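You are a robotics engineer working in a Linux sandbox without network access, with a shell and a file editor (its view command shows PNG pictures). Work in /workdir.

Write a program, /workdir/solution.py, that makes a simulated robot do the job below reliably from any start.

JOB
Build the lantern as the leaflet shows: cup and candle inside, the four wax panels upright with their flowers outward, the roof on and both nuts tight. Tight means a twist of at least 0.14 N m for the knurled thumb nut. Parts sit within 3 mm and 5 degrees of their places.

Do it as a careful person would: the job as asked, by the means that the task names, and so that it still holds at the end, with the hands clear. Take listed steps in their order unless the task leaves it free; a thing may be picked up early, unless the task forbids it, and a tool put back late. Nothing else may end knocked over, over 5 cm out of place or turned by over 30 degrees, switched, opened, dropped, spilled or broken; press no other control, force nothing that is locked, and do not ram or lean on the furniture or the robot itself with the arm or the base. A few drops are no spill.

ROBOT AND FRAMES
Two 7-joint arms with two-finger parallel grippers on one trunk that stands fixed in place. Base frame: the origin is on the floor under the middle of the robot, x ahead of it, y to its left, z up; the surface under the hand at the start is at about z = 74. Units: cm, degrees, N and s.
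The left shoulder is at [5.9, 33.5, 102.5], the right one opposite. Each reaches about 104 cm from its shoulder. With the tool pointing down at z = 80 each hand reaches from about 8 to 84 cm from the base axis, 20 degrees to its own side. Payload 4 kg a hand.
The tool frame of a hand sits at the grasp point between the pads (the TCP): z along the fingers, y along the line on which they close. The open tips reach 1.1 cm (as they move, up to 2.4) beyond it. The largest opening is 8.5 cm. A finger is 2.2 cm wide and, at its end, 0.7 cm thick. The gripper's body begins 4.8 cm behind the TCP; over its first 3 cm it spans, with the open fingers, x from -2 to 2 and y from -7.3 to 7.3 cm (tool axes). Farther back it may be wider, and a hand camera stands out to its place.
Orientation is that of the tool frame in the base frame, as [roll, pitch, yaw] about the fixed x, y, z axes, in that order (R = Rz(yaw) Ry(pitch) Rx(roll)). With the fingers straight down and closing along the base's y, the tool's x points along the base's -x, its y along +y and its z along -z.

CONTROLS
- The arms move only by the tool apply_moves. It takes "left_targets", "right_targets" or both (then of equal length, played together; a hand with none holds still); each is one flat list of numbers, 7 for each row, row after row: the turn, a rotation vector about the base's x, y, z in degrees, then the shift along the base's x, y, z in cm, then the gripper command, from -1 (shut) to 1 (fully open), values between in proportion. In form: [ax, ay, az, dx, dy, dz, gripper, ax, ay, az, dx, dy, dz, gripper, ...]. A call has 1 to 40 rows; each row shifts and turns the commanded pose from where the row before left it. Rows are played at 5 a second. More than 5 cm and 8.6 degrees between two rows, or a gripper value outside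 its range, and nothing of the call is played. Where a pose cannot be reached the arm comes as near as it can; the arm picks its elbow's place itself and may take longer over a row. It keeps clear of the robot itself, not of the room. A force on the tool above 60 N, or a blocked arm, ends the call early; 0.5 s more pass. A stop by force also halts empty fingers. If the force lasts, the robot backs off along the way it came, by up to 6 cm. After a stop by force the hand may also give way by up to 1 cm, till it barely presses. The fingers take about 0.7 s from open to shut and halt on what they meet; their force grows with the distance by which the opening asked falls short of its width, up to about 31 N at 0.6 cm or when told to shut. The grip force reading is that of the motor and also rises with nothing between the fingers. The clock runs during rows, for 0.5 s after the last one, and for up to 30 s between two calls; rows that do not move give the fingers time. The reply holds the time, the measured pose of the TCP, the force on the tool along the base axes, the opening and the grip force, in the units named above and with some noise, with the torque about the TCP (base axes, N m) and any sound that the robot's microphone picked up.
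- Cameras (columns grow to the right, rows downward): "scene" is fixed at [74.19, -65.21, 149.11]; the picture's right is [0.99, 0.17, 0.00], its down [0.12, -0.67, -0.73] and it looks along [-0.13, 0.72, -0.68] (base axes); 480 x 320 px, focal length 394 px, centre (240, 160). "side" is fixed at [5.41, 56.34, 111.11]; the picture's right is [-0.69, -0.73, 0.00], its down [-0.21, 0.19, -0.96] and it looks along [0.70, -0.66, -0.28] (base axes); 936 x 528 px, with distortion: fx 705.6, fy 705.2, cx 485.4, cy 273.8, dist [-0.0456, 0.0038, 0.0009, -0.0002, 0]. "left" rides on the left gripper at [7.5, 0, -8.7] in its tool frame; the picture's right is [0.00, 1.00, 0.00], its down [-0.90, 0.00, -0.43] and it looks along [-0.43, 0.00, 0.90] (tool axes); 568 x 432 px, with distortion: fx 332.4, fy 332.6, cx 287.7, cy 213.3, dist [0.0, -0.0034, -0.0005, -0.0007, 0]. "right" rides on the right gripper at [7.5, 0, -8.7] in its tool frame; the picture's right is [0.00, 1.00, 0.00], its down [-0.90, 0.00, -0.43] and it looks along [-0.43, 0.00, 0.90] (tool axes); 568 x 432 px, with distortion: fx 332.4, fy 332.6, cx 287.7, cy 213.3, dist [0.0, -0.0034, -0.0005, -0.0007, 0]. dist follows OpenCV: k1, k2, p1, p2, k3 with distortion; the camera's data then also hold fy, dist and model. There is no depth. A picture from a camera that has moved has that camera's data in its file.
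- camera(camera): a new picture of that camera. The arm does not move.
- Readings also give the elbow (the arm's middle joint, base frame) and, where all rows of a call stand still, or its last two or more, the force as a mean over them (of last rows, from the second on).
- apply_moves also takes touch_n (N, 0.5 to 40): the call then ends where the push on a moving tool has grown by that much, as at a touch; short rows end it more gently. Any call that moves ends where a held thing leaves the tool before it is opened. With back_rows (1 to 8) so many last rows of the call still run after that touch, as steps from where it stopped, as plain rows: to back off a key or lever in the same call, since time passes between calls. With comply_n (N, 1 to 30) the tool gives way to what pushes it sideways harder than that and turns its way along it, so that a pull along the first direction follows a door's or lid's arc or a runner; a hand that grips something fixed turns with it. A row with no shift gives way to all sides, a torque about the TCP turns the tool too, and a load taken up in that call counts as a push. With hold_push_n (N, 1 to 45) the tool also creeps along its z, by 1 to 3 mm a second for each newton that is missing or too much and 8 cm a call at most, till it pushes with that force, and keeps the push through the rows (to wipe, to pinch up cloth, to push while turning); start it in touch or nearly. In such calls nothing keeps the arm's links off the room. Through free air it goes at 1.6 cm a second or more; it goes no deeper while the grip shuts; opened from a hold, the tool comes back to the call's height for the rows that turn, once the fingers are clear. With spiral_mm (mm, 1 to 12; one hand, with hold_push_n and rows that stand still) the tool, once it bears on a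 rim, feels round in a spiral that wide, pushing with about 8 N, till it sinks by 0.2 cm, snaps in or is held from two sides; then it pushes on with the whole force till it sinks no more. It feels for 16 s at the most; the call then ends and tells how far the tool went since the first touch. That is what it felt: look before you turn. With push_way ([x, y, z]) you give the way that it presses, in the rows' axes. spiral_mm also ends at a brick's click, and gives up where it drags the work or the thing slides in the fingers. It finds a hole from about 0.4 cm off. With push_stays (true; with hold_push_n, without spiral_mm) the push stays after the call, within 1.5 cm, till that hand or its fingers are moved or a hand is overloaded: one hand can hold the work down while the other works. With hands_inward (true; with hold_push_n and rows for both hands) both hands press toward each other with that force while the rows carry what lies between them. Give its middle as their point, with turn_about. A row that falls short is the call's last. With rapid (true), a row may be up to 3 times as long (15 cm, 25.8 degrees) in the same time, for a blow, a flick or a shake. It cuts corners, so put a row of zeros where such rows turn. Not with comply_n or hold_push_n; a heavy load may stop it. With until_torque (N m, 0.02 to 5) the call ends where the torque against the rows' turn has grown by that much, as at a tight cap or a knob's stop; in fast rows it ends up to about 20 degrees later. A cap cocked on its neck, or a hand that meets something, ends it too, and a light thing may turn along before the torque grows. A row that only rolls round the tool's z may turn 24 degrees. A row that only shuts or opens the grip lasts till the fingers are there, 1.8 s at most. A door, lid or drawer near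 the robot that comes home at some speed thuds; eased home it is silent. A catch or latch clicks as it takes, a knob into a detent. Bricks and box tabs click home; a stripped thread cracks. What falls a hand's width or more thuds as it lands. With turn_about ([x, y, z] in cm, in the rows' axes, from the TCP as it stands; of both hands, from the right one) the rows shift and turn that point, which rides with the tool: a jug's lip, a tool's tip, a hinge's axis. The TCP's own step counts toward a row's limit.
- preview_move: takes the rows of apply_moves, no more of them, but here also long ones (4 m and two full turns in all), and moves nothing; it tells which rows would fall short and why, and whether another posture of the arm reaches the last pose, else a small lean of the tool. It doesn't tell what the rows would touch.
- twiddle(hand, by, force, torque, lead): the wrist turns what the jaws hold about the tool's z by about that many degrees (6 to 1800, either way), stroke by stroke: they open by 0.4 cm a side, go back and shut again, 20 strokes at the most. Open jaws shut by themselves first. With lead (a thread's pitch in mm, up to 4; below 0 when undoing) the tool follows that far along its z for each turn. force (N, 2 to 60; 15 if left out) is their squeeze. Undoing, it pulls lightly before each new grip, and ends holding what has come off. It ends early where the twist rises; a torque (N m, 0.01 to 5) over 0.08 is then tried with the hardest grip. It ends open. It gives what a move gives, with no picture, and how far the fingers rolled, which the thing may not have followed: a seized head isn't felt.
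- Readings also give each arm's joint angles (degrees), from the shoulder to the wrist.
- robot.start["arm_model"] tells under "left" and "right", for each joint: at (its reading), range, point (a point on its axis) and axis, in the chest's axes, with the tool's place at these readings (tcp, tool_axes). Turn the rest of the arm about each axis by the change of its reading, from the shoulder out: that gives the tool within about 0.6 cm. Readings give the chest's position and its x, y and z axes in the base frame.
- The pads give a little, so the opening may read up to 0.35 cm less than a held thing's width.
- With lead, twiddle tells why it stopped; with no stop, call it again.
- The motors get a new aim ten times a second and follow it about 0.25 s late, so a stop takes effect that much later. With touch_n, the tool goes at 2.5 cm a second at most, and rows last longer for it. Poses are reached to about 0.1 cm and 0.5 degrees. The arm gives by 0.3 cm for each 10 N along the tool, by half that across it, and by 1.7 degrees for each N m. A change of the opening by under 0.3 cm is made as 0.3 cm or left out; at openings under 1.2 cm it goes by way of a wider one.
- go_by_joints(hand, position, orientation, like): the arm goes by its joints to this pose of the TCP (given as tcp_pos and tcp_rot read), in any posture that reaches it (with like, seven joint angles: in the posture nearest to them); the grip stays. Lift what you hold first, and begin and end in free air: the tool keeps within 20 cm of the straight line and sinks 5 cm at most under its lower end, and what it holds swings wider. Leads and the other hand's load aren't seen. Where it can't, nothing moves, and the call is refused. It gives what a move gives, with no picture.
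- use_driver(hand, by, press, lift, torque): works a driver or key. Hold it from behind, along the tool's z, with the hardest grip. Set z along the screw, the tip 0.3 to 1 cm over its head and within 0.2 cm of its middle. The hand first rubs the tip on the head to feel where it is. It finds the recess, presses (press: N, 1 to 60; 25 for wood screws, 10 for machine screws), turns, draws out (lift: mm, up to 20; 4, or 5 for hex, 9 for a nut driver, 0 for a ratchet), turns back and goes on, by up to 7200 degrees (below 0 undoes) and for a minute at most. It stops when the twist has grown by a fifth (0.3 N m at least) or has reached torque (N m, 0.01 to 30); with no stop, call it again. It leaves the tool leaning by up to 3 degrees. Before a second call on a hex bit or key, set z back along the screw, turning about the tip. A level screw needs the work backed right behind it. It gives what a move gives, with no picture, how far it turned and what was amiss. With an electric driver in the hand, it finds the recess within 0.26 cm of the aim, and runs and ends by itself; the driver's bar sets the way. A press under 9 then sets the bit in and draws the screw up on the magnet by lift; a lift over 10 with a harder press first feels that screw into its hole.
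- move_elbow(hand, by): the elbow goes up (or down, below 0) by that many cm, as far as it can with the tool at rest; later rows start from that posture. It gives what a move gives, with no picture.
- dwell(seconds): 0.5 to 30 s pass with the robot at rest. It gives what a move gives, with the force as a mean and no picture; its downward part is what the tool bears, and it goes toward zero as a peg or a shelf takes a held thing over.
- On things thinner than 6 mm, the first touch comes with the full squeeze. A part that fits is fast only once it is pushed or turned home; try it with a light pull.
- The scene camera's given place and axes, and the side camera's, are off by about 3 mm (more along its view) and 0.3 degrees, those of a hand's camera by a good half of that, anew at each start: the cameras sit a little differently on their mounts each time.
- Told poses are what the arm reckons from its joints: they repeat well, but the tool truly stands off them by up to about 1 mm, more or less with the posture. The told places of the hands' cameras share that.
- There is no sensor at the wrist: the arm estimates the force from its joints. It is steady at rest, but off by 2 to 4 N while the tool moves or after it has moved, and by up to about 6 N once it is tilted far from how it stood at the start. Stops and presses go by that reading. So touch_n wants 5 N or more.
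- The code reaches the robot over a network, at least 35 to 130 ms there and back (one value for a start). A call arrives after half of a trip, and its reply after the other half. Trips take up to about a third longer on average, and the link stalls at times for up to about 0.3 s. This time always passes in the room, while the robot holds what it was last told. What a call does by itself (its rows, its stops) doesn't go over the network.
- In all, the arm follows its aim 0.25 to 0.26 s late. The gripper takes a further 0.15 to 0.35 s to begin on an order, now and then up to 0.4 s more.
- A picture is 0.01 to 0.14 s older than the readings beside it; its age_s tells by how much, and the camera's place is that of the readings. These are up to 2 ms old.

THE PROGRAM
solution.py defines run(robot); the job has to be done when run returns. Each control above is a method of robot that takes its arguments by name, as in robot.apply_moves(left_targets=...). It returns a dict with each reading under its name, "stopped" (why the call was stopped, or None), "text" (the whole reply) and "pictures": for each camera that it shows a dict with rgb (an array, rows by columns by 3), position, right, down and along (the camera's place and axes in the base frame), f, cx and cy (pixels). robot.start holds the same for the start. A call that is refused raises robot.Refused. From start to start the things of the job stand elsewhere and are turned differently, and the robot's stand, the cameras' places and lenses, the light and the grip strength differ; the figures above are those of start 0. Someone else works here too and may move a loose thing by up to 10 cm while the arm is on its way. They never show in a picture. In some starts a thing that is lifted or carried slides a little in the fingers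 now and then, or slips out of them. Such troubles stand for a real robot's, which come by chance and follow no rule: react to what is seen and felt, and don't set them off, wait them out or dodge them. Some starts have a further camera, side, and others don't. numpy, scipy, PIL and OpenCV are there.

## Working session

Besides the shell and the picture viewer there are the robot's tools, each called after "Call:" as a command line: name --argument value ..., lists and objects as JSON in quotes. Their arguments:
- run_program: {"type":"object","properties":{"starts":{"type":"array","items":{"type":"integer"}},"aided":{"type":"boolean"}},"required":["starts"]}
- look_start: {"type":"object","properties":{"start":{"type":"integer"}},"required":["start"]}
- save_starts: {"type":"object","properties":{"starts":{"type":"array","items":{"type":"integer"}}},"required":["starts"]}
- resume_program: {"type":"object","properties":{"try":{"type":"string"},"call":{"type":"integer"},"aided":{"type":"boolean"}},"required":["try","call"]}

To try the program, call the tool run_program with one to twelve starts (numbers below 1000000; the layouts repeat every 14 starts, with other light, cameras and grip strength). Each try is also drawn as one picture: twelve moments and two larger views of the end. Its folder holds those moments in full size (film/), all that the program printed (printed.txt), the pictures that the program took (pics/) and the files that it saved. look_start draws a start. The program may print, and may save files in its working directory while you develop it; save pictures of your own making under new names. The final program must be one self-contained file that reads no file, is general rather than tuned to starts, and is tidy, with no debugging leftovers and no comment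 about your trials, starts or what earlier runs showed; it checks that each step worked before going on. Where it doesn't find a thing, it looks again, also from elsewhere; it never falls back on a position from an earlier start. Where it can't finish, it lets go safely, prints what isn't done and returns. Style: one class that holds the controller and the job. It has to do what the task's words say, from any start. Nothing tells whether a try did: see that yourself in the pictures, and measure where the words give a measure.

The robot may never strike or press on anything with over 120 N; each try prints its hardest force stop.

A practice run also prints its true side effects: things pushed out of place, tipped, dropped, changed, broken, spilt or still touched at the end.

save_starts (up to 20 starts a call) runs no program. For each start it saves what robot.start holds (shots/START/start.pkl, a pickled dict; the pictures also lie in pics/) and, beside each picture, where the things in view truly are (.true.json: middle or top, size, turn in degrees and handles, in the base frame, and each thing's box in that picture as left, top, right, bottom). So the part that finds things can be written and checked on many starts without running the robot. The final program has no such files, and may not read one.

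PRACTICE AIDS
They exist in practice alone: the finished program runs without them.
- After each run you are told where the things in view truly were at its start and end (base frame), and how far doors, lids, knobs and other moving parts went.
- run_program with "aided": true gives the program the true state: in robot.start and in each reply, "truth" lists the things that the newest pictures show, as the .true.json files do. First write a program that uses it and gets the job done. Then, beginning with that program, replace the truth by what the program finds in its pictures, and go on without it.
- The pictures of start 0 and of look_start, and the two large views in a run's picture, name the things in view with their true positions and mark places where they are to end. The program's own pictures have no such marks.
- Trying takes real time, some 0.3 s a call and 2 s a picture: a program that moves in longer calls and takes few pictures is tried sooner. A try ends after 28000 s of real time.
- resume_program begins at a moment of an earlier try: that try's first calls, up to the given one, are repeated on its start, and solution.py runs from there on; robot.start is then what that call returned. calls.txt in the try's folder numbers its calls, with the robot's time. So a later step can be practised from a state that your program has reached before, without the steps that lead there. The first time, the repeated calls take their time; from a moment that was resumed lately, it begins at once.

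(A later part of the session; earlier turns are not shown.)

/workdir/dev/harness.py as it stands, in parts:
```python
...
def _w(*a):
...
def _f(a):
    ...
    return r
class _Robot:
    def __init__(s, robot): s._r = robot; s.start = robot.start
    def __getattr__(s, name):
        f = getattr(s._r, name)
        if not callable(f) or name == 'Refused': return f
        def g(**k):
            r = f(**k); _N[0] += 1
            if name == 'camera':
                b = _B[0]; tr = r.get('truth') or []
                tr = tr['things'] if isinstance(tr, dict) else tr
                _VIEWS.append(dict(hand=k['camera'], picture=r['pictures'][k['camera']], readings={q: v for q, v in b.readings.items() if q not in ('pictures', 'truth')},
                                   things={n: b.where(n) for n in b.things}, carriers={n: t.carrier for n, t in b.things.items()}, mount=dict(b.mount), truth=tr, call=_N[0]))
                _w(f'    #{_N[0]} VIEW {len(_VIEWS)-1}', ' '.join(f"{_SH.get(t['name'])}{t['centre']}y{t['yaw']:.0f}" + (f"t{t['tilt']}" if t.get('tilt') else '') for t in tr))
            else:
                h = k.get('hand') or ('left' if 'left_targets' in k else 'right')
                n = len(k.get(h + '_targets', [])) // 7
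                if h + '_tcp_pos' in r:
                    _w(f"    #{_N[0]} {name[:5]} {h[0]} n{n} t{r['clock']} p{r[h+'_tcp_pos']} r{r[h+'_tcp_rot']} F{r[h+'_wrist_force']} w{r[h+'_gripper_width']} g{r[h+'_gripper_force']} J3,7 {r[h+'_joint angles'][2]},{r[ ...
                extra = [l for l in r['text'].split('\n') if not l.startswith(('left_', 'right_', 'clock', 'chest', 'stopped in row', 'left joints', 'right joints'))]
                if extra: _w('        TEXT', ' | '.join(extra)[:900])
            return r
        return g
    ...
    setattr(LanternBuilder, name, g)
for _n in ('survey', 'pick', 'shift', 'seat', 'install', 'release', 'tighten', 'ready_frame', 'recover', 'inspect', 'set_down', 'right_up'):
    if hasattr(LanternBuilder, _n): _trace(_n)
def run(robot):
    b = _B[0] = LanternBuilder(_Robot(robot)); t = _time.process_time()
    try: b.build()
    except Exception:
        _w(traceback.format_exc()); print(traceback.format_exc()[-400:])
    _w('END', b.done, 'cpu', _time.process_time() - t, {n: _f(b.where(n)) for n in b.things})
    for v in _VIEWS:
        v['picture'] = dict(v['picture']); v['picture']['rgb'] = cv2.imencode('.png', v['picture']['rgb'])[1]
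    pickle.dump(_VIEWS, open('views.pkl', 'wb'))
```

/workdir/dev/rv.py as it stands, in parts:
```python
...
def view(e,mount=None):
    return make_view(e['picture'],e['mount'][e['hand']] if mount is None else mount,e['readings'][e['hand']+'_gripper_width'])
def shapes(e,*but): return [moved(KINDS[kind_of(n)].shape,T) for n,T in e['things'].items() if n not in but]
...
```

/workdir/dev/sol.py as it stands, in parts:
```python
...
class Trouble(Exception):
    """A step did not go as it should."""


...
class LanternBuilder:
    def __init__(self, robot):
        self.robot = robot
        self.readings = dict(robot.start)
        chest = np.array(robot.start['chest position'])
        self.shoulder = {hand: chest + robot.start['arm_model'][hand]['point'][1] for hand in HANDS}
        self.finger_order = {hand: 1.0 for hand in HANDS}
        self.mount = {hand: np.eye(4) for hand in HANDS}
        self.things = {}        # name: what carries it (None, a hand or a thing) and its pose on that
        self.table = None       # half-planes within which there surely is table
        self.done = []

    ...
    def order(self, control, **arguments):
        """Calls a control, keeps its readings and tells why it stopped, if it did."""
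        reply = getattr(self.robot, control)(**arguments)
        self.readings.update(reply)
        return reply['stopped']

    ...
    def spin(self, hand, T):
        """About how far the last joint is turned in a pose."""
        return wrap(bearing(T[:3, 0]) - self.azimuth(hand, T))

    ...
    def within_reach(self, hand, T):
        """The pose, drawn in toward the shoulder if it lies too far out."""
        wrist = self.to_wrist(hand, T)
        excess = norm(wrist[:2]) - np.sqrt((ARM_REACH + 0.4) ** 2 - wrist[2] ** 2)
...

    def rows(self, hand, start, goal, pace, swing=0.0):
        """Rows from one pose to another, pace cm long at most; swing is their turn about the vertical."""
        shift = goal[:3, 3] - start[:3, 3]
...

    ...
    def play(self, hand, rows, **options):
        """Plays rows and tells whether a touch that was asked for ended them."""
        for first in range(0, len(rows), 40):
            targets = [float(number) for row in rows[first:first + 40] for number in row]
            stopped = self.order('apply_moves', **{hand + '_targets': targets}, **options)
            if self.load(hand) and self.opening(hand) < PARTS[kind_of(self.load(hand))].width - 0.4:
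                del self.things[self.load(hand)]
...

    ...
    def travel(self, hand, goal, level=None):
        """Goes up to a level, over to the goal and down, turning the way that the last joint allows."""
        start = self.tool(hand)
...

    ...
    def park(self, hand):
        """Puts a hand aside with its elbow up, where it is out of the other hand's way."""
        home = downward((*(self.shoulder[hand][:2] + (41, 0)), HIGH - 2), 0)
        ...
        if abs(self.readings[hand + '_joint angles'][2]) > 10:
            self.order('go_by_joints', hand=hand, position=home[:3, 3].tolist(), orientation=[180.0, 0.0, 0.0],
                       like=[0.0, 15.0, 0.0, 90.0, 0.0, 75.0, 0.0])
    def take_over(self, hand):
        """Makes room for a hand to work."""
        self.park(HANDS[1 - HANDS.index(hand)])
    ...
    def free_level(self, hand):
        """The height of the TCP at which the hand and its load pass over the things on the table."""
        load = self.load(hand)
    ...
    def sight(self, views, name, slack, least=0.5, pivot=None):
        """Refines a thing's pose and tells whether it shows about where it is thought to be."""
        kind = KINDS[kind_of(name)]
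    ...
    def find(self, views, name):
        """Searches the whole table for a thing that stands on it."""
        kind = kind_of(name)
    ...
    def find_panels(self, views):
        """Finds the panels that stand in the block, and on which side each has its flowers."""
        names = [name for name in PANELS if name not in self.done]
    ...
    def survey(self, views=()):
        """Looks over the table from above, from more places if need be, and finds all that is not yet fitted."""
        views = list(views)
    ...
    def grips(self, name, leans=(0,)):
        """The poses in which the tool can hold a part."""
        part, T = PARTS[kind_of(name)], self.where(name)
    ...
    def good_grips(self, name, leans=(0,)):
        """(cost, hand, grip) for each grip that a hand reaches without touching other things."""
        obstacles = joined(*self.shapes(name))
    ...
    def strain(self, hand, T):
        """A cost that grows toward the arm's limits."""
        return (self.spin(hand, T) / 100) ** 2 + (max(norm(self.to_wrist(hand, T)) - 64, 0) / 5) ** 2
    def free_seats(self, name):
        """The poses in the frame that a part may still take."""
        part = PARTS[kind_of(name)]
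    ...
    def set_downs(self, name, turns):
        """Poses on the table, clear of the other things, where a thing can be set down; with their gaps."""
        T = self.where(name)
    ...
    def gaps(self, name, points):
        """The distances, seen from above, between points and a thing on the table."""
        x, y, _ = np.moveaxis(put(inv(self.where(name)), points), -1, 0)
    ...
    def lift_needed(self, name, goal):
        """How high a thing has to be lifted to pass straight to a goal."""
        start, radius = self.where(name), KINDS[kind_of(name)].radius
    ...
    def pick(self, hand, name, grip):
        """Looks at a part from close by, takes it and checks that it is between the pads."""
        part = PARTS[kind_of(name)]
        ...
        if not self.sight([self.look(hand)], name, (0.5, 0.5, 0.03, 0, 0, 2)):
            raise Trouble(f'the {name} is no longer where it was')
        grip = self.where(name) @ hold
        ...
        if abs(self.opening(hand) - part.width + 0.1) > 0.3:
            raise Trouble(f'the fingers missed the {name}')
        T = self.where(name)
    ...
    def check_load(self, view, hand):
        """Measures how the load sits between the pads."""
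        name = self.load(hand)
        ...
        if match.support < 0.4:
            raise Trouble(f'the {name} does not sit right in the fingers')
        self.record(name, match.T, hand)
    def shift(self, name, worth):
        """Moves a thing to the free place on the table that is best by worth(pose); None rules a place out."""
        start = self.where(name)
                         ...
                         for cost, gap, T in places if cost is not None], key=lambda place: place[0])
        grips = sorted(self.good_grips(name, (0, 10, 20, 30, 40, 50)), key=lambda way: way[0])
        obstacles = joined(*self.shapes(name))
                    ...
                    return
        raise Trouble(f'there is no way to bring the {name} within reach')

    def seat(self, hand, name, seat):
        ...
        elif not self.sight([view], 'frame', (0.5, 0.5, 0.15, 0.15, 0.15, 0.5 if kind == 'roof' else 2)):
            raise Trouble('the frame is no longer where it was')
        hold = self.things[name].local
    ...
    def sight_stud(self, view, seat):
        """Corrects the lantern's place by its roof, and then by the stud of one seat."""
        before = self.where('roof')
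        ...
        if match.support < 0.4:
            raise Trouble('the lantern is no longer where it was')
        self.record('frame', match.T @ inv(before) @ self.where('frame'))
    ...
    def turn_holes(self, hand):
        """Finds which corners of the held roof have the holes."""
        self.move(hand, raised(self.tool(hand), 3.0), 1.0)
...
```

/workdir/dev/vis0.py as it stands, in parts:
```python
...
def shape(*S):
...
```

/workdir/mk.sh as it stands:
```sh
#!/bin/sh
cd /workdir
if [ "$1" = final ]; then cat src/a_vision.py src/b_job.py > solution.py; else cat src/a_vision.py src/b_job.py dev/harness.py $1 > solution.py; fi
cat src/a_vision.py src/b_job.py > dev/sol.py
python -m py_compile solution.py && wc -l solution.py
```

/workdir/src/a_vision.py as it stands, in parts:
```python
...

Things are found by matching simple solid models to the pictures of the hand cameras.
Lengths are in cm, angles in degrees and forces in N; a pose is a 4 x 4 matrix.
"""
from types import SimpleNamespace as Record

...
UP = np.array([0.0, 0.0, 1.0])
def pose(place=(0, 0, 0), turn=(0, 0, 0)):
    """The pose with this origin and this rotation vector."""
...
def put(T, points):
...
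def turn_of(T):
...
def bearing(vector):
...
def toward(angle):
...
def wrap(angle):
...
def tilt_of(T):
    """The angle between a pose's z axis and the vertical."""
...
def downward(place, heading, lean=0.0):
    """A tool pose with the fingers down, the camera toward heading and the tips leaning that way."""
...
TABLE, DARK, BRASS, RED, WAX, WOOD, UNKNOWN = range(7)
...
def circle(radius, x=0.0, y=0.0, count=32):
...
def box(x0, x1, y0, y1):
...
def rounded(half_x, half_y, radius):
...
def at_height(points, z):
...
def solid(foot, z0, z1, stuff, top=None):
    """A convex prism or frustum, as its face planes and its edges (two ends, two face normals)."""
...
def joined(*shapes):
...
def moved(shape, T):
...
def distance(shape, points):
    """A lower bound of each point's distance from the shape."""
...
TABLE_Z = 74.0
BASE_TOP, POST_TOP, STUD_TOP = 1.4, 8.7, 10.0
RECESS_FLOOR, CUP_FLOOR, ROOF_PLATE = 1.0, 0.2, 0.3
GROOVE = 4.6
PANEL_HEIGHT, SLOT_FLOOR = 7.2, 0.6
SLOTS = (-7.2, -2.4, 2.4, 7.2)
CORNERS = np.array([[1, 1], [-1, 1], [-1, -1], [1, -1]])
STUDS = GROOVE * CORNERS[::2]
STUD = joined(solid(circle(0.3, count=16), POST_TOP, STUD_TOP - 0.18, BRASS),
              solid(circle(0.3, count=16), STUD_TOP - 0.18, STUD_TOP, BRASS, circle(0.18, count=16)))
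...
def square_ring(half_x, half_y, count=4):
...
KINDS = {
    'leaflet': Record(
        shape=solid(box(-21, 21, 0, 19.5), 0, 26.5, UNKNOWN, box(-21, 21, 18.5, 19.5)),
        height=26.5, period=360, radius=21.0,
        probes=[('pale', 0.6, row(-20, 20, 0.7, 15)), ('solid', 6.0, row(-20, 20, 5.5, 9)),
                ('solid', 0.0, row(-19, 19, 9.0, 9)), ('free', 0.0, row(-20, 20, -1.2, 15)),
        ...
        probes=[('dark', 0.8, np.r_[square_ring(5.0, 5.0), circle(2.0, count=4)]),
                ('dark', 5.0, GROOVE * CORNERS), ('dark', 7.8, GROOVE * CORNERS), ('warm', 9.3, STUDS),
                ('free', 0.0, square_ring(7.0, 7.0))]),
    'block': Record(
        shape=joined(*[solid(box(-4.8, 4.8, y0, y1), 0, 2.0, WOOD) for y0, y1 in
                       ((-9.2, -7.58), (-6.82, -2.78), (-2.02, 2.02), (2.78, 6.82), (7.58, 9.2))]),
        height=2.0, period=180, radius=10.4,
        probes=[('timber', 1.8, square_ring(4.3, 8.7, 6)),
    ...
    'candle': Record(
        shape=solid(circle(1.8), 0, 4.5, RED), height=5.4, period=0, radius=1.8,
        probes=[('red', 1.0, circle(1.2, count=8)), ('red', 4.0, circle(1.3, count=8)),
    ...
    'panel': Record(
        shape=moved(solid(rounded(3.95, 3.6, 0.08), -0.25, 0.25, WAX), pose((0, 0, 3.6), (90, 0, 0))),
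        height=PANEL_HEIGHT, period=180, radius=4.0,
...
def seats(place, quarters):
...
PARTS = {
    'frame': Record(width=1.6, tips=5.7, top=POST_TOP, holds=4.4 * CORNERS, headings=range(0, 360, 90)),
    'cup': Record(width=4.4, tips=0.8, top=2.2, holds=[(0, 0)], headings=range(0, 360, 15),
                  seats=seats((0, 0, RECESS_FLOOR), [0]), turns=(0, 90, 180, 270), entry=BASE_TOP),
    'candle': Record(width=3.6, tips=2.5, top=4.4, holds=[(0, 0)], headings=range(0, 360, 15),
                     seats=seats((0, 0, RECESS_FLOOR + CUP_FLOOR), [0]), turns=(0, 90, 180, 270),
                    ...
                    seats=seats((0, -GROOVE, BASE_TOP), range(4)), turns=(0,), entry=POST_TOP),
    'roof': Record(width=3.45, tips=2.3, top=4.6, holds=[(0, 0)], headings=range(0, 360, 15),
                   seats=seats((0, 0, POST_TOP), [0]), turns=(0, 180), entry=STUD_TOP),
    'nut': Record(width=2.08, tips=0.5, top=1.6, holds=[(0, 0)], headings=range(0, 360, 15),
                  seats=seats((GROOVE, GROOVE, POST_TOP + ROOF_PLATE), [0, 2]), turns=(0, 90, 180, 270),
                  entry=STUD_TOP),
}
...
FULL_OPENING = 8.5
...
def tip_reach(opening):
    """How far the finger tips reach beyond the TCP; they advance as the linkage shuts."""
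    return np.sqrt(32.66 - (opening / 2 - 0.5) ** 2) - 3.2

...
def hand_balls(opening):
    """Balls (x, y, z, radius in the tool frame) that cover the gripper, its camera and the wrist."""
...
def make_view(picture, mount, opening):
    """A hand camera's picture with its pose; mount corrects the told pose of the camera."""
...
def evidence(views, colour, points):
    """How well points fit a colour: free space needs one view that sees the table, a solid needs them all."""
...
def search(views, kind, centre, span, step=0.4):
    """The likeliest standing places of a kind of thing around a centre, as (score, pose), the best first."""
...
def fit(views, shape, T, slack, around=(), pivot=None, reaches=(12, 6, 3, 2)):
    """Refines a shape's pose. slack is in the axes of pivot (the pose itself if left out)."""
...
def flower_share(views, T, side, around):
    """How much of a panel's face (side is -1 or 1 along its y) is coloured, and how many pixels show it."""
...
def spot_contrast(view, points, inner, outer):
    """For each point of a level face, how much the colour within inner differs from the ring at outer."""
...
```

```bash
cd /workdir && cp src/b_job.py dev/b_job_old.py && python - <<'E'
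s=open('src/a_vision.py').read()
def rep(a,b):
    global s
    assert s.count(a)==1,(a,s.count(a)); s=s.replace(a,b)
rep("RECESS_FLOOR, CUP_FLOOR, ROOF_PLATE = 1.0, 0.2, 0.3\nGROOVE = 4.6\nPANEL_HEIGHT, SLOT_FLOOR = 7.2, 0.6\n",
    "RECESS_FLOOR, CUP_FLOOR, ROOF_PLATE = 0.9, 0.2, 0.3\nGROOVE, POST = 4.4, 4.6      # from the frame's middle to a groove, and to the middle of a post\nPANEL_HALF, PANEL_HEIGHT = 3.95, 7.2\nSLOT_FLOOR, BLOCK_TOP = 0.6, 2.0\nNUT_LEAD_IN = 0.4            # how far a nut sinks over its stud before the thread begins\n")
rep("STUDS = GROOVE * CORNERS[::2]","STUDS = POST * CORNERS[::2]")
rep("('dark', 5.0, GROOVE * CORNERS), ('dark', 7.8, GROOVE * CORNERS)","('dark', 5.0, POST * CORNERS), ('dark', 7.8, POST * CORNERS)")
rep("solid(box(-4.8, 4.8, y0, y1), 0, 2.0, WOOD)","solid(box(-4.8, 4.8, y0, y1), 0, BLOCK_TOP, WOOD)")
rep("height=2.0, period=180","height=BLOCK_TOP, period=180")
rep("solid(circle(1.8), 0, 4.5, RED)","solid(circle(1.8), 0, 4.2, RED)")
rep("rounded(3.95, 3.6, 0.08)","rounded(PANEL_HALF, 3.6, 0.08)")
rep("'candle': Record(width=3.6, tips=2.5, top=4.4,","'candle': Record(width=3.6, tips=2.4, top=4.2,")
rep("'roof': Record(width=3.45,","'roof': Record(width=3.4,")
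rep("""seats=seats((GROOVE, GROOVE, POST_TOP + ROOF_PLATE), [0, 2]), turns=(0, 90, 180, 270),
                  entry=STUD_TOP),""","""seats=seats((POST, POST, STUD_TOP - NUT_LEAD_IN), [0, 2]), turns=(0, 90, 180, 270), entry=STUD_TOP),""")
rep("- 0.5) ** 2) - 3.2","- 0.5) ** 2) - 3.3")
open('src/a_vision.py','w').write(s)
E
cat > src/b_job.py <<'E'


# ---------------------------------------------------------------- the controller and the job

HANDS = ('left', 'right')
WRIST = 30.95           # from the TCP back to the wrist's centre
ARM_REACH = 72.0        # from the shoulder to the wrist's centre, short of a straight arm
FRAME_REACH = 63.3      # from the shoulder to a frame at all of whose seats the hand can work
HIGH = 106.0            # a height of the TCP at which the hand passes over everything
FINGER_PLAY = 0.8       # between a pad and a part as the hand comes down
TOUCH = 7.0             # the rise in force that counts as a touch
NUT_PITCH = 1.0         # mm
NUT_TORQUE = 0.22       # N m; the job asks for 0.14
NUDGES = ((0, 0), (0, 0), (0.12, 0), (-0.12, 0), (0, 0.12), (0, -0.12))     # of the aim, try after try
SETBACKS = 12           # after so many the job is given up
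PANELS = ('panel 1', 'panel 2', 'panel 3', 'panel 4')
STEPS = (('cup',), ('candle',), PANELS, ('roof',), ('nut 1', 'nut 2'))

# Where the hands look from, as (hand, distance and bearing from its shoulder, lean), in rounds.
LOOKOUTS = ((('left', 50, -23, 12), ('left', 70, -18, 25), ('right', 52, 22, 12), ('right', 76, 15, 25)),
            (('left', 48, -48, 5), ('left', 56, -4, 15), ('left', 76, -32, 32), ('right', 46, 45, 5),
             ('right', 62, -3, 20), ('right', 74, 30, 32)))


class Trouble(Exception):
    """A step did not go as it should."""


def kind_of(name):
    return name.split()[0]


def raised(T, height):
    return pose(height * UP) @ T


def drawn_back(tool, way):
    return tool @ pose((0, 0, -way))


def cheapest(ways):
    return min(ways, key=lambda way: way[0])


class LanternBuilder:
    def __init__(self, robot):
        self.robot = robot
        self.readings = dict(robot.start)
        chest = np.array(robot.start['chest position'])
        self.shoulder = {hand: chest + robot.start['arm_model'][hand]['point'][1] for hand in HANDS}
        self.finger_order = {hand: 1.0 for hand in HANDS}
        self.mount = {}         # hand: the correction of its camera's told pose
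        self.things = {}        # name: what carries it (None, a hand or a thing) and its pose on that
        self.origin = None      # the same for the place from which the latest part was taken
        self.table = None       # half-planes within which there surely is table
        self.done = []

    # ------------------------------------------------------------ the arms

    def order(self, control, **arguments):
        """Calls a control, keeps its readings and tells why it stopped, if it did."""
        reply = getattr(self.robot, control)(**arguments)
        self.readings.update(reply)
        return reply['stopped']

    def tool(self, hand):
        T = pose(self.readings[hand + '_tcp_pos'])
        T[:3, :3] = Rotation.from_euler('xyz', self.readings[hand + '_tcp_rot'], degrees=True).as_matrix()
        return T

    def opening(self, hand):
        return self.readings[hand + '_gripper_width']

    def azimuth(self, hand, T):
        return bearing(T[:3, 3] - self.shoulder[hand])

    def spin(self, hand, T):
        """About how far the last joint is turned in a pose."""
        return wrap(bearing(T[:3, 0]) - self.azimuth(hand, T))

    def to_wrist(self, hand, T):
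        return T[:3, 3] - WRIST * T[:3, 2] - self.shoulder[hand]

    def reaches(self, hand, *poses):
        return all(25 < norm(self.to_wrist(hand, T)) <= ARM_REACH for T in poses)

    def within_reach(self, hand, T):
        """The pose, drawn in toward the shoulder if it lies too far out."""
        wrist = self.to_wrist(hand, T)
        excess = norm(wrist[:2]) - np.sqrt((ARM_REACH + 0.4) ** 2 - wrist[2] ** 2)
        return pose(-max(excess, 0) * toward(bearing(wrist))) @ T

    def rows(self, hand, start, goal, pace, swing=0.0):
        """Rows from one pose to another, pace cm long at most; swing is their turn about the vertical."""
        shift = goal[:3, 3] - start[:3, 3]
        rest = turn_of(pose(turn=-swing * UP) @ goal @ inv(start))
        count = int(np.ceil(max(norm(shift) / pace, (abs(swing) + norm(rest)) / min(8.0, 8.0 * pace), 1)))
        turns = [pose(turn=k / count * swing * UP) @ pose(turn=k / count * rest) for k in range(count + 1)]
        return [[*turn_of(after @ inv(before)), *(shift / count), self.finger_order[hand]]
                for before, after in zip(turns, turns[1:])]

    def still(self, hand):
        return [[0.0] * 6 + [self.finger_order[hand]]]

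    def play(self, hand, rows, **options):
        """Plays rows and tells whether a touch that was asked for ended them."""
        for first in range(0, len(rows), 40):
            targets = [float(number) for row in rows[first:first + 40] for number in row]
            stopped = self.order('apply_moves', **{hand + '_targets': targets}, **options)
            name = self.load(hand)
            if name and self.opening(hand) < PARTS[kind_of(name)].width - 0.35:
                del self.things[name]
                raise Trouble(f'the {name} slipped out of the fingers')
            if stopped and 'touch_n' in options:
                return True
            if stopped:
                raise Trouble(stopped)
        return False

    def move(self, hand, goal, pace=2.0, **options):
        return self.play(hand, self.rows(hand, self.tool(hand), goal, pace), **options)

    def feel(self, hand, way, force=TOUCH):
        """Goes along a way of (pose, pace) until something resists; tells whether it did."""
        starts = [self.tool(hand)] + [T for T, _ in way]
        rows = [row for start, (goal, pace) in zip(starts, way) for row in self.rows(hand, start, goal, pace)]
        return self.play(hand, rows, touch_n=force)

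    def set_fingers(self, hand, opening):
        order = min(2 * opening / FULL_OPENING - 1, 1.0)
        if order != self.finger_order[hand]:
            self.finger_order[hand] = order
            self.play(hand, self.still(hand))

    def travel(self, hand, goal, level=None):
        """Goes up to a level, over to the goal and down, turning the way that the last joint allows."""
        start = self.tool(hand)
        level = self.free_level(hand) if level is None else level
        up, over = [self.within_reach(hand, raised(T, max(level - T[2, 3], 0))) for T in (start, goal)]
        joint = self.readings[hand + '_joint angles'][6] * (1 if hand == 'right' else -1)
        spin = joint + wrap(self.spin(hand, up) - joint)
        swing = self.spin(hand, over) - spin + wrap(self.azimuth(hand, over) - self.azimuth(hand, up))
        self.play(hand, self.rows(hand, start, up, 2.5) + self.rows(hand, up, over, 3.5, swing)
                  + self.rows(hand, over, self.within_reach(hand, goal), 2.5) + self.still(hand))

    def approach(self, hand, goal, point=(0, 0, 0)):
        """Comes to a pose along the fingers, in steps that take out the arm's error at a point of the tool.

        Tells whether it got there without touching anything.
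        """
        way = 1.0
        touched = self.feel(hand, [(drawn_back(goal, way), 0.5)], TOUCH + 1)
        for step in (0.5, 0.3, 0.2, 0.0, 0.0):
            tool = self.tool(hand)
            error, twist = put(drawn_back(goal, way), point) - put(tool, point), turn_of(goal @ inv(tool))
            if touched or (step == 0 and norm(error[:2]) < 0.03):
                break
            row = [*(0.6 * twist), *(0.7 * error + step * goal[:3, 2]), self.finger_order[hand]]
            touched = self.play(hand, [row], touch_n=TOUCH + 1, turn_about=(tool[:3, :3] @ point).tolist())
            way -= step
        return not touched

    def park(self, hand):
        """Puts a hand aside with its elbow up, where it is out of the other hand's way."""
        home = downward((*(self.shoulder[hand][:2] + (41, 0)), HIGH - 2), 0)
        if norm(self.tool(hand)[:3, 3] - home[:3, 3]) > 1:
            self.travel(hand, home, HIGH - 2)
        if abs(self.readings[hand + '_joint angles'][2]) > 10:
            self.order('go_by_joints', hand=hand, position=home[:3, 3].tolist(), orientation=[180.0, 0.0, 0.0],
                       like=[0.0, 15.0, 0.0, 90.0, 0.0, 75.0, 0.0])

    def park_both(self):
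        for hand in sorted(HANDS, key=lambda hand: abs(self.tool(hand)[1, 3])):
            self.park(hand)

    def take_over(self, hand):
        """Makes room for a hand to work."""
        self.park(HANDS[1 - HANDS.index(hand)])

    # ------------------------------------------------------------ what is known of the things

    def where(self, name):
        if name is None:
            return np.eye(4)
        if name in HANDS:
            return self.tool(name)
        if name not in self.things:
            raise Trouble(f'the {name} was not found')
        return self.where(self.things[name].carrier) @ self.things[name].local

    def record(self, name, T, carrier=None):
        self.things[name] = Record(carrier=carrier, local=inv(self.where(carrier)) @ T)

    def carried_by(self, carrier):
        return [name for name, thing in self.things.items() if thing.carrier == carrier]

    def load(self, hand):
        return next(iter(self.carried_by(hand)), None)

    def shapes(self, *but):
        return [moved(KINDS[kind_of(name)].shape, self.where(name)) for name in self.things if name not in but]

    def top_of(self, name):
        return self.where(name)[2, 3] + KINDS[kind_of(name)].height

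    def free_level(self, hand):
        """The height of the TCP at which the hand and its load pass over the things on the table."""
        load = self.load(hand)
        below = self.tool(hand)[2, 3] - self.where(load)[2, 3] if load else 2.5
        tops = [self.top_of(name) for name in self.things if name not in (load, 'leaflet')]
        return max(TABLE_Z + STUD_TOP, *tops) + 2.0 + below

    def clearance(self, tool, opening, obstacles):
        balls = hand_balls(opening)
        return np.min(distance(obstacles, put(tool, balls[:, :3])) - balls[:, 3])

    # ------------------------------------------------------------ looking

    def look(self, hand):
        picture = self.robot.camera(camera=hand)['pictures'][hand]
        return make_view(picture, self.mount.get(hand, np.eye(4)), self.opening(hand))

    def calibrate(self, hand):
        """Finds how a hand's camera sits on its mount, by looking at the frame from three sides."""
        frame, views = self.where('frame'), []
        self.take_over(hand)
        for spin in (-120, 0, 120):
            self.travel(hand, downward((*frame[:2, 3], TABLE_Z + 17), self.azimuth(hand, frame) + spin))
            self.set_fingers(hand, FULL_OPENING)
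            views.append(self.look(hand))
        match = fit_mount(views, KINDS['frame'].shape, frame, self.shapes('frame'))
        if match.support < 0.6:
            raise Trouble('the frame is no longer where it was')
        self.mount[hand] = match.mount
        self.record('frame', match.T)

    def sight(self, views, name, slack, least=0.5):
        """Refines a thing's pose and tells whether it shows about where it is thought to be."""
        kind = KINDS[kind_of(name)]
        slack = np.array(slack, float) * [1, 1, 1, 1, 1, kind.period > 0]
        match = fit(views, kind.shape, self.where(name), slack, self.shapes(name))
        if match.support >= least:
            self.record(name, match.T, self.things[name].carrier)
        return match.support >= least

    def find(self, views, name):
        """Searches the whole table for a thing that stands on it."""
        kind = kind_of(name)
        self.things.pop(name, None)
        for score, T in search(views, kind, (66, 0), 46):
            taken = self.things and distance(joined(*self.shapes()), put(T, [[0, 0, 1.0]]))[0] < 0.7
            if score > (0.92 if kind == 'leaflet' else 0.74) and not taken:
                self.record(name, T)
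                if kind == 'leaflet' or self.sight(views, name, (1, 1, 0, 0, 0, 5), 0.25):
                    return
                del self.things[name]

    def find_panels(self, views):
        """Finds the panels that stand in the block, and on which side each has its flowers."""
        names = [name for name in PANELS if name not in self.done]
        slots = [self.where('block') @ pose((0, y, SLOT_FLOOR)) for y in SLOTS]
        colour, z, points = KINDS['panel'].probes[0]
        filled = [T for T in slots if evidence(views, colour, put(T, at_height(points, z))[None]).mean() > 0.5]
        for name, T in zip(names, filled):
            self.record(name, T, 'block')
        for name, T in zip(names, filled):
            (front, front_area), (back, back_area) = [flower_share(views, T, side, self.shapes(name))
                                                      for side in (-1, 1)]
            if max(front_area, back_area) < 100:
                del self.things[name]
            elif (front < 0.08) if front_area > back_area else (back > 0.08):
                self.record(name, T @ pose(turn=180 * UP), 'block')

    def survey(self):
        """Looks over the table from above, from more places if need be, and finds all that is not yet fitted."""
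        views = []
        loose = [name for name in ('leaflet', 'frame', 'block', 'roof', 'cup', 'candle', 'nut 1', 'nut 2')
                 if name not in self.done]
        self.park_both()
        for lookouts in LOOKOUTS:
            for hand, reach, angle, lean in lookouts:
                self.take_over(hand)
                self.set_fingers(hand, FULL_OPENING)
                place = self.shoulder[hand] + reach * toward(angle)
                self.travel(hand, downward((*place[:2], HIGH), angle, lean), HIGH)
                views.append(self.look(hand))
            self.things = {name: self.things[name] for name in ('frame', *self.done) if self.done}
            for name in loose:
                if name != 'frame' or not self.done:
                    self.find(views, name)
                elif not self.sight(views, name, (1, 1, 0, 0, 0, 5), 0.3):
                    raise Trouble('the frame is no longer where it was')
            if 'block' in self.things:
                self.find_panels(views)
            if all(name in self.things for name in (*loose, *PANELS)):
                break
        if self.table is None and len(self.things) > 3:
            corners = np.concatenate([shape.edges[:, 0] for shape in self.shapes()])
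            self.table = ConvexHull(corners[corners[:, 2] < TABLE_Z + 1, :2]).equations

    def check_load(self, view, hand):
        """Measures how the load sits between the pads."""
        name = self.load(hand)
        kind = KINDS[kind_of(name)]
        turn = {'panel': 0.3, 'roof': 3.0}.get(kind_of(name), 0.0)
        match = fit([view], kind.shape, self.where(name), (0.3, 0.1, 0.1, 0.3, 1, turn), self.shapes(name),
                    self.tool(hand) @ pose((0, 0, 1.2)))
        if match.support < 0.4:
            raise Trouble(f'the {name} does not sit right in the fingers')
        self.record(name, match.T, hand)

    def sight_stud(self, view, seat):
        """Corrects the lantern's place by its roof, and then by the stud of one seat."""
        before = self.where('roof')
        match = fit([view], KINDS['roof'].shape, before, (0.5, 0.5, 0, 0, 0, 2), self.shapes('roof'))
        if match.support < 0.4:
            raise Trouble('the lantern is no longer where it was')
        self.record('frame', match.T @ inv(before) @ self.where('frame'))
        stud = self.where('frame') @ pose((*seat[:2, 3], 0))
        match = fit([view], STUD, stud, (0.15, 0.15, 0, 0, 0, 0), self.shapes('frame'), reaches=(5, 3, 2))
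        if match.support > 0.5:
            self.record('frame', match.T @ inv(stud) @ self.where('frame'))

    def find_holes(self, hand):
        """Finds which corners of the held roof have the holes."""
        self.move(hand, self.within_reach(hand, raised(self.tool(hand), 3.0)), 1.0)
        view = self.look(hand)
        self.check_load(view, hand)
        roof = self.where('roof')
        contrast = spot_contrast(view, put(roof, at_height(POST * CORNERS, ROOF_PLATE / 2)), 0.12, 0.7)
        if contrast[1::2].max() > contrast[::2].max():
            self.record('roof', roof @ pose(turn=90 * UP), hand)

    # ------------------------------------------------------------ planning

    def grips(self, name, leans):
        """The poses in which the tool can hold a part."""
        part, T = PARTS[kind_of(name)], self.where(name)
        for lean, hold, heading in product(leans, part.holds, part.headings):
            sine = np.sin(np.radians(lean))
            tips = np.r_[hold, part.tips + 0.7 * sine] + 0.55 * (part.top - part.tips) * sine * toward(heading)
            yield T @ drawn_back(downward(tips, heading, lean), tip_reach(part.width))

    def hover_over(self, name, grip, gap=3.0):
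        """The pose behind a grip in which the finger tips stand clear of the part by a gap."""
        return drawn_back(grip, KINDS[kind_of(name)].height - PARTS[kind_of(name)].tips + gap)

    def strain(self, hand, T):
        """A cost that grows toward the arm's limits."""
        return (self.spin(hand, T) / 110) ** 4 + (max(norm(self.to_wrist(hand, T)) - 64, 0) / 5) ** 2

    def good_grips(self, name, leans=(0,)):
        """(cost, hand, grip) for each grip that a hand reaches without touching other things."""
        obstacles = joined(*self.shapes(name))
        opening = PARTS[kind_of(name)].width + 2 * FINGER_PLAY
        for grip in self.grips(name, leans):
            hover = self.hover_over(name, grip)
            hands = [hand for hand in HANDS if self.reaches(hand, grip, hover)]
            room = min(self.clearance(T, opening, obstacles) for T in (grip, hover)) if hands else 0
            cost = 3 * max(2.0 - room, 0) ** 2 + (180 - tilt_of(grip)) / 5
            yield from ((cost + self.strain(hand, grip), hand, grip) for hand in hands if room > 0.2)

    def free_seats(self, name):
        """The poses in the frame that a part may still take."""
        part = PARTS[kind_of(name)]
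        filled = [self.things[other].local[:2, 3] for other in self.done if kind_of(other) == kind_of(name)]
        return [seat @ pose(turn=turn * UP) for seat in part.seats for turn in part.turns
                if all(norm(seat[:2, 3] - place) > 2 for place in filled)]

    def crew(self, frame):
        """The hands that reach every seat of a frame that stands so."""
        return [hand for hand in HANDS if norm(frame[:2, 3] - self.shoulder[hand][:2]) <= FRAME_REACH]

    def ways_to_fit(self, name):
        """(cost, name, hand, grip, seat) for each way to take a part and seat it with one hand."""
        kind, frame = kind_of(name), self.where('frame')
        for cost, hand, grip in self.good_grips(name):
            hold = inv(self.where(name)) @ grip
            heading = bearing(hold[:3, 0])
            if hand not in self.crew(frame) or (kind == 'roof' and abs(wrap(4 * heading)) > 1):
                continue
            if kind != 'panel':
                hold = pose(turn=-heading * UP) @ hold
            yield from ((cost + self.strain(hand, frame @ seat @ hold), name, hand, grip, seat)
                        for seat in self.free_seats(name))

    def gaps(self, name, points):
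        """The distances, seen from above, between points and a thing on the table."""
        x, y, _ = np.moveaxis(put(inv(self.where(name)), points), -1, 0)
        half = {'frame': (5.7, 5.7), 'roof': (5.8, 5.8), 'block': (4.8, 9.2), 'leaflet': (21, 10)}.get(name)
        if half is None:
            return np.hypot(x, y) - KINDS[kind_of(name)].radius
        y = y - 10 * (name == 'leaflet')
        return np.hypot(np.maximum(abs(x) - half[0], 0), np.maximum(abs(y) - half[1], 0))

    def free_places(self, name):
        """Poses on the table, clear of the other things, where a thing can be set down; with their gaps."""
        kind = KINDS[kind_of(name)]
        rim = square_ring(5.8, 5.8, 8) if kind.period else circle(kind.radius, count=12)
        cover = at_height(np.r_[rim, 0.66 * rim, 0.33 * rim], 0.2)
        grid = np.stack(np.meshgrid(np.arange(25, 90.0), np.arange(-45, 45.0)), -1).reshape(-1, 2)
        grid = grid[np.max(grid @ self.table[:, :2].T + self.table[:, 2], 1) < -0.4 * kind.radius]
        others = [other for other in self.carried_by(None) if other != name]
        for turn in (0, -14, 14, -28, 28, 45) if kind.period else (0,):
            turned = pose(turn=(bearing(self.where(name)[:3, 0]) + turn) * UP)
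            points = at_height(grid, TABLE_Z)[:, None] + put(turned, cover)
            gaps = np.min([self.gaps(other, points) for other in others], (0, 2))
            yield from ((pose((*place, TABLE_Z)) @ turned, gap) for place, gap in zip(grid, gaps) if gap > 1.5)

    def lift_needed(self, name, goal):
        """How high a thing has to be lifted to pass straight to a goal."""
        start, kind = self.where(name), KINDS[kind_of(name)]
        rim = square_ring(5.8, 5.8, 8) if kind.period else circle(kind.radius, count=12)
        ends = [put(T, at_height(rim, 0)) for T in (start, goal)]
        path = np.linspace(*ends, 2 + int(norm(goal[:3, 3] - start[:3, 3]) / 1.5))[1:]
        met = [other for other in self.carried_by(None) if other != name and self.gaps(other, path).min() < 0.8]
        tops = [self.top_of(each) for other in met for each in (other, *self.carried_by(other))]
        return 1.5 + max(tops, default=TABLE_Z) - TABLE_Z

    def way_in(self, hand, carrier, seat):
        """The poses of the load on its carrier on the way into a seat: the start, then stages of (way, force).

        A panel is a close fit between two posts, so it goes into the frame with one corner first.
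        """
        name = self.load(hand)
        entry = BLOCK_TOP if carrier == 'block' else PARTS[kind_of(name)].entry
        depth = entry - seat[2, 3]
        home = [(raised(seat, min(depth, 0.3)), 0.4), (raised(seat, -0.45), 0.12)]
        if (kind_of(name), carrier) != ('panel', 'frame'):
            return raised(seat, depth + 0.3), [([(raised(seat, max(depth - 0.5, 0.3)), 0.15), *home], TOUCH)]
        side = np.sign((self.where('frame') @ seat)[:3, 0] @ (self.shoulder[hand] - self.where('frame')[:3, 3]))

        def tipped(outward, down, angle):
            corner = pose((side * (PANEL_HALF + outward), 0, depth - down), (0, side * angle, 0))
            return seat @ corner @ pose((-side * PANEL_HALF, 0, 0))

        return tipped(-0.2, -0.3, 5), [([(tipped(-0.2, 0.36, 5), 0.15)], TOUCH),
                                       ([(tipped(0.08, 0.36, 5), 0.1), (tipped(0.08, 0.95, 5), 0.15),
                                         (tipped(0, 1.4, 0), 0.15)], TOUCH + 2), (home, TOUCH + 3)]

    # ------------------------------------------------------------ handling

    def pick(self, hand, name, grip):
        """Looks at a part from close by, takes it and checks that it is between the pads."""
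        part = PARTS[kind_of(name)]
        hold = inv(self.where(name)) @ grip
        self.take_over(hand)
        self.travel(hand, self.hover_over(name, grip))
        self.set_fingers(hand, part.width + 2 * FINGER_PLAY)
        for doubt in (1.0, 0.3):
            before = self.where(name)
            seen = self.sight([self.look(hand)], name, (0.5, 0.5, 0, 0, 0, 2))
            if not seen or norm(self.where(name)[:3, 3] - before[:3, 3]) > doubt:
                raise Trouble(f'the {name} is no longer where it was')
            grip = self.where(name) @ hold
            if doubt == 1.0:
                self.move(hand, self.hover_over(name, grip, 1.5), 1.0)
        arrived = self.approach(hand, grip)
        if arrived:
            self.set_fingers(hand, 0)
        if not arrived or abs(self.opening(hand) - part.width + 0.05) > 0.25:
            self.let_go(hand, name)
            raise Trouble(f'the fingers missed the {name}')
        self.origin = self.things[name]
        off_centre = put(inv(self.tool(hand)), grip[:3, 3])[1]
        self.record(name, pose(-off_centre * self.tool(hand)[:3, 1]) @ self.where(name), hand)

    def let_go(self, hand, name):
        """Opens the fingers and draws them clear of a part."""
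        self.set_fingers(hand, PARTS[kind_of(name)].width + 2 * FINGER_PLAY)
        clear = self.within_reach(hand, self.hover_over(name, self.tool(hand)))
        self.play(hand, self.rows(hand, self.tool(hand), clear, 1.0) + self.still(hand))

    def set_down(self, hand, goal, lift):
        """Carries the load at a height to a pose on the table and leaves it there."""
        name = self.load(hand)
        end = goal @ inv(self.things[name].local)
        self.travel(hand, raised(end, lift), end[2, 3] + lift)
        self.feel(hand, [(raised(end, 0.6), 0.5), (raised(end, -0.3), 0.15)])
        if self.tool(hand)[2, 3] - end[2, 3] > 1.2:
            raise Trouble(f'something is in the way of the {name}')
        self.record(name, goal)
        self.let_go(hand, name)

    def shift(self, name, worth):
        """Moves a thing to the free place on the table that is best by worth(pose); None rules a place out."""
        start = self.where(name)
        places = [(cost + 3 * max(3.5 - gap, 0) ** 2 + norm(T[:3, 3] - start[:3, 3])
                   + 0.05 * norm(turn_of(T @ inv(start))), T)
                  for T, gap in self.free_places(name) if (cost := worth(T)) is not None]
        places = [(cost + 2 * self.lift_needed(name, T), T) for cost, T in sorted(places, key=itemgetter(0))[:400]]
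        grips = sorted(self.good_grips(name, (0, 10, 20, 30, 40, 50)), key=itemgetter(0))
        obstacles = joined(*self.shapes(name))
        opening = PARTS[kind_of(name)].width + 2 * FINGER_PLAY
        for (_, goal), (_, hand, grip) in product(sorted(places, key=itemgetter(0)), grips[:12]):
            end, lift = goal @ inv(start) @ grip, self.lift_needed(name, goal)
            if self.reaches(hand, end, raised(end, lift)) and self.clearance(end, opening, obstacles) > 1:
                self.pick(hand, name, grip)
                self.set_down(hand, goal, lift)
                return
        raise Trouble(f'there is no way to bring the {name} within reach')

    def seat(self, hand, carrier, seat):
        """Carries the load to a seat in the frame or the block and lowers it in, taking aim anew if it sticks."""
        name = self.load(hand)
        kind = kind_of(name)
        rise = max(PARTS[kind].entry, POST_TOP) + 2.0 - seat[2, 3]
        aside = pose((-3.5 if kind == 'roof' else 0, 0, 0))
        for nudge in NUDGES:
            self.travel(hand, raised(self.where(carrier) @ seat @ inv(self.things[name].local), rise) @ aside)
            view = self.look(hand)
            self.check_load(view, hand)
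            if kind == 'nut':
                self.sight_stud(view, seat)
            elif not self.sight([view], carrier, (0.5, 0.5, 0, 0, 0, 2)):
                raise Trouble(f'the {carrier} is no longer where it was')
            hold = self.things[name].local
            aim = pose(self.tool(hand)[:3, :2] @ nudge) @ self.where(carrier)
            start, stages = self.way_in(hand, carrier, seat)
            self.move(hand, raised(aim @ seat @ inv(hold), rise - 0.3))
            if self.approach(hand, aim @ start @ inv(hold), hold[:3, 3]):
                for way, force in stages:
                    if self.feel(hand, [(aim @ T @ inv(hold), pace) for T, pace in way], force):
                        break
            if self.where(name)[2, 3] - (aim @ seat)[2, 3] < 0.2:
                return
            self.move(hand, raised(self.tool(hand), (aim @ start)[2, 3] - self.where(name)[2, 3]), 0.5)
        raise Trouble(f'the {name} does not go into its seat')

    def put_back(self, hand):
        """Returns the load to where it was taken from."""
        name, origin = self.load(hand), self.origin
        if origin.carrier is None:
            self.set_down(hand, origin.local, self.free_level(hand) - self.tool(hand)[2, 3]
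                          + self.where(name)[2, 3] - TABLE_Z)
        else:
            self.seat(hand, origin.carrier, origin.local)
            self.things[name] = origin
            self.let_go(hand, name)

    def tighten(self, hand, name):
        """Runs a nut down its stud until the twist rises."""
        start = self.tool(hand)[2, 3]
        for _ in range(5):
            stopped = self.order('twiddle', hand=hand, by=1800.0, force=20.0, torque=NUT_TORQUE, lead=NUT_PITCH)
            if stopped:
                break
        self.finger_order[hand] = 2 * self.opening(hand) / FULL_OPENING - 1
        return 'torque' in (stopped or '') and start - self.tool(hand)[2, 3] > 0.4

    # ------------------------------------------------------------ the job

    def ready_frame(self):
        """Moves the frame nearer if no hand reaches all round it, and calibrates the hands that do."""
        def worth(T):
            hands = [hand for hand in HANDS if norm(T[:2, 3] - self.shoulder[hand][:2]) < FRAME_REACH - 0.7]
            serving = [hand for hand in hands if norm(self.where('block')[:2, 3] - self.shoulder[hand][:2]) < 62]
            return 4 * (2 - len(hands)) if serving else None

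        if not self.done and worth(self.where('frame')) is None:
            self.shift('frame', worth)
        for hand in self.crew(self.where('frame')):
            if hand not in self.mount:
                self.calibrate(hand)

    def fetch(self, name):
        """Sets a part down where a hand that works at the frame can take it."""
        def worth(T):
            return 0 if any(norm(T[:2, 3] - self.shoulder[hand][:2]) < 67 for hand in hands) else None

        hands = self.crew(self.where('frame'))
        self.shift(name, worth)

    def install(self, names):
        """Takes the handiest of some like parts to its place in the frame, or else fetches one nearer."""
        ways = [way for name in names if name in self.things for way in self.ways_to_fit(name)]
        if not ways:
            self.fetch(names[0])
            return
        _, name, hand, grip, seat = cheapest(ways)
        kind = kind_of(name)
        self.pick(hand, name, grip)
        if not KINDS[kind].period:
            self.record(name, pose(self.where(name)[:3, 3], bearing(grip[:3, 0]) * UP), hand)
        if kind == 'roof':
            self.find_holes(hand)
            _, seat = cheapest((self.strain(hand, self.where('frame') @ each @ inv(self.things[name].local)), each)
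                               for each in self.free_seats(name))
        self.seat(hand, 'frame', seat)
        if kind == 'nut':
            seat = pose((*seat[:2, 3], POST_TOP + ROOF_PLATE))
        self.record(name, self.where('frame') @ seat, 'frame')
        tight = kind != 'nut' or self.tighten(hand, name)
        self.let_go(hand, name)
        if not (tight and self.sight([self.look(hand)], name, (0.2, 0.2, 0, 0, 0, 1), 0.3)):
            raise Trouble(f'the {name} does not sit as it should')
        self.record(name, self.where('frame') @ seat, 'frame')
        self.done.append(name)

    def empty_hands(self):
        for hand in HANDS:
            if self.load(hand):
                self.put_back(hand)

    def build(self):
        for _ in range(SETBACKS):
            try:
                self.empty_hands()
                self.survey()
                self.ready_frame()
                for step in STEPS:
                    while names := [name for name in step if name not in self.done]:
                        self.install(names)
                break
            except (Trouble, self.robot.Refused) as trouble:
                print(f'Setback: {trouble}.')
        try:
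            self.empty_hands()
            self.park_both()
        except (Trouble, self.robot.Refused) as trouble:
            print(f'The hands could not be put away: {trouble}.')
        undone = [name for step in STEPS for name in step if name not in self.done]
        print('Not done: ' + ', '.join(undone) + '.' if undone else 'The lantern is built.')


def run(robot):
    LanternBuilder(robot).build()
E
python - <<'E'
s=open('/workdir/src/a_vision.py').read()
s=s.replace("from types import SimpleNamespace as Record","from itertools import product\nfrom operator import itemgetter\nfrom types import SimpleNamespace as Record")
open('/workdir/src/a_vision.py','w').write(s)
s=open('/workdir/src/b_job.py').read()
s=s.replace("key=lambda way: way[0]","key=itemgetter(0)")
open('/workdir/src/b_job.py','w').write(s)
s=open('/workdir/dev/harness.py').read()
s=s.replace("('survey', 'pick', 'shift', 'seat', 'install', 'release', 'tighten', 'ready_frame', 'recover', 'inspect', 'set_down', 'right_up')","('survey', 'pick', 'shift', 'seat', 'install', 'let_go', 'tighten', 'ready_frame', 'calibrate', 'put_back', 'inspect', 'set_down', 'right_up', 'tumble')")
s=s.replace("class _Robot:","""_fm0 = fit_mount
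def fit_mount(*a):
    r = _fm0(*a); _w(f'      mount sup {r.support:.2f} {r.mount[:3,3]} {turn_of(r.mount)} frame {_f(r.T)}'); return r
class _Robot:""")
s=s.replace("def run(robot):\n    b = _B[0]","SETBACKS = 3\ndef run(robot):\n    b = _B[0]")
s=s.replace("""(r['stopped'] or '')[:150])""","""'TOUCH' if 'as was asked' in (r['stopped'] or '') else (r['stopped'] or '')[:250], f"L{_f(_B[0].where(_B[0].load(h)) if 0 else pose(r[h+'_tcp_pos'], Rotation.from_euler('xyz', r[h+'_tcp_rot'], degrees=True).as_rotvec(degrees=True)) @ _B[0].things[_B[0].load(h)].local)}" if _B[0].load(h) else '')""")
open('/workdir/dev/harness.py','w').write(s)
E
sed -i "s/make_view(e\['picture'\],e\['mount'\]\[e\['hand'\]\] if/make_view(e['picture'],e['mount'].get(e['hand'],np.eye(4)) if/" dev/rv.py; ./mk.sh; python --version; awk 'length>120' src/*.py
```

```text
1241 solution.py
Python 3.13.15
```

Call:
run_program --starts '[198,199]' --aided true

```text
start 198: the program ran to its end; ended at 886 s after 322 calls; force stops 0; side effects: none; picture: runs/010_start198/film.png
truly, at the start (base frame, cm): lantern frame middle [56.0, 0.9, 79.0], turned 135.0 degrees; candle cup middle [62.3, 18.0, 75.1], turned 93.0 degrees; votive candle middle [54.0, -15.1, 76.7], turned 150.0 degrees; flower wax panel middle [39.8, 2.4, 78.2], turned -39.0 degrees; flower wax panel middle [42.8, 6.2, 78.2], turned -39.0 degrees; flower wax panel middle [45.8, 9.9, 78.2], turned -39.0 degrees; flower wax panel middle [48.8, 13.7, 78.2], turned -39.0 degrees; lantern roof middle [70.8, -4.2, 76.3], turned -139.0 degrees; knurled thumb nut middle [59.5, 26.9, 74.8], turned 136.0 degrees; knurled thumb nut middle [65.1, 5.2, 74.8], turned 59.0 degrees; slotted panel block middle [44.3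, 8.1, 75.0], turned -39.0 degrees
truly, at the end (base frame, cm): lantern frame middle [55.9, 1.0, 79.0], turned 135.0 degrees; candle cup middle [55.9, 1.0, 76.0], turned 63.0 degrees; votive candle middle [55.9, 1.1, 77.8], turned 179.0 degrees; flower wax panel middle [59.0, -2.1, 79.0], turned 45.0 degrees; flower wax panel middle [52.8, -2.1, 79.0], turned -45.0 degrees; flower wax panel middle [52.8, 4.2, 79.0], turned -136.0 degrees; flower wax panel middle [59.0, 4.1, 79.0], turned 135.0 degrees; lantern roof middle [55.9, 0.9, 85.0], turned -45.0 degrees; knurled thumb nut middle [49.4, 1.0, 83.8], turned 59.0 degrees; knurled thumb nut middle [65.2, 5.4, 74.8], turned 29.0 degrees; slotted panel block middle [44.3, 8.0, 75.0], turned -38.0 degrees
Setback: the nut 1 does not sit as it should.
Setback: the nut 1 does not sit right in the fingers.
Setback: the nut 1 does not sit right in the fingers.
Not done: nut 1, nut 2.

start 199: the program ran to its end; ended at 67 s after 33 calls; force stops 0; side effects: wl frame is still touched; picture: runs/010_start199/film.png
truly, at the start (base frame, cm): lantern frame middle [60.0, 0.0, 79.0], turned -58.0 degrees; candle cup middle [71.6, -29.1, 75.1], turned -77.0 degrees; votive candle middle [71.2, 5.1, 76.7], turned 126.0 degrees; flower wax panel middle [49.4, 10.0, 78.2], turned -28.0 degrees; flower wax panel middle [51.7, 14.3, 78.2], turned -28.0 degrees; flower wax panel middle [53.9, 18.5, 78.2], turned -28.0 degrees; flower wax panel middle [56.2, 22.8, 78.2], turned -28.0 degrees; lantern roof middle [79.3, -13.1, 76.3], turned 161.0 degrees; knurled thumb nut middle [34.5, 4.5, 74.8], turned 148.0 degrees; knurled thumb nut middle [46.3, -6.6, 74.8], turned -38.0 degrees; slotted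 panel block middle [52.8, 16.4, 75.0], turned -28.0 degrees; lantern leaflet middle [84.0, 20.3, 87.3], turned -50.0 degrees
truly, at the end (base frame, cm): lantern frame middle [59.0, -0.9, 81.0], turned -58.0 degrees; candle cup middle [71.6, -29.1, 75.1], turned -77.0 degrees; votive candle middle [71.2, 5.1, 76.7], turned 126.0 degrees; flower wax panel middle [49.4, 10.0, 78.2], turned -28.0 degrees; flower wax panel middle [51.7, 14.3, 78.2], turned -28.0 degrees; flower wax panel middle [53.9, 18.5, 78.2], turned -28.0 degrees; flower wax panel middle [56.2, 22.8, 78.2], turned -28.0 degrees; lantern roof middle [79.3, -13.1, 76.3], turned 161.0 degrees; knurled thumb nut middle [34.5, 4.5, 74.8], turned 148.0 degrees; knurled thumb nut middle [46.3, -6.6, 74.8], turned -38.0 degrees; slotted panel block middle [52.8, 16.4, 75.0], turned -28.0 degrees; lantern leaflet middle [84.0, 20.3, 87.3], turned -50.0 degrees
Setback: something is in the way of the frame.
Setback: something is in the way of the frame.
Setback: something is in the way of the frame.
The hands could not be put away: something is in the way of the frame.
Not done: cup, candle, panel 1, panel 2, panel 3, panel 4, roof, nut 1, nut 2.
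```

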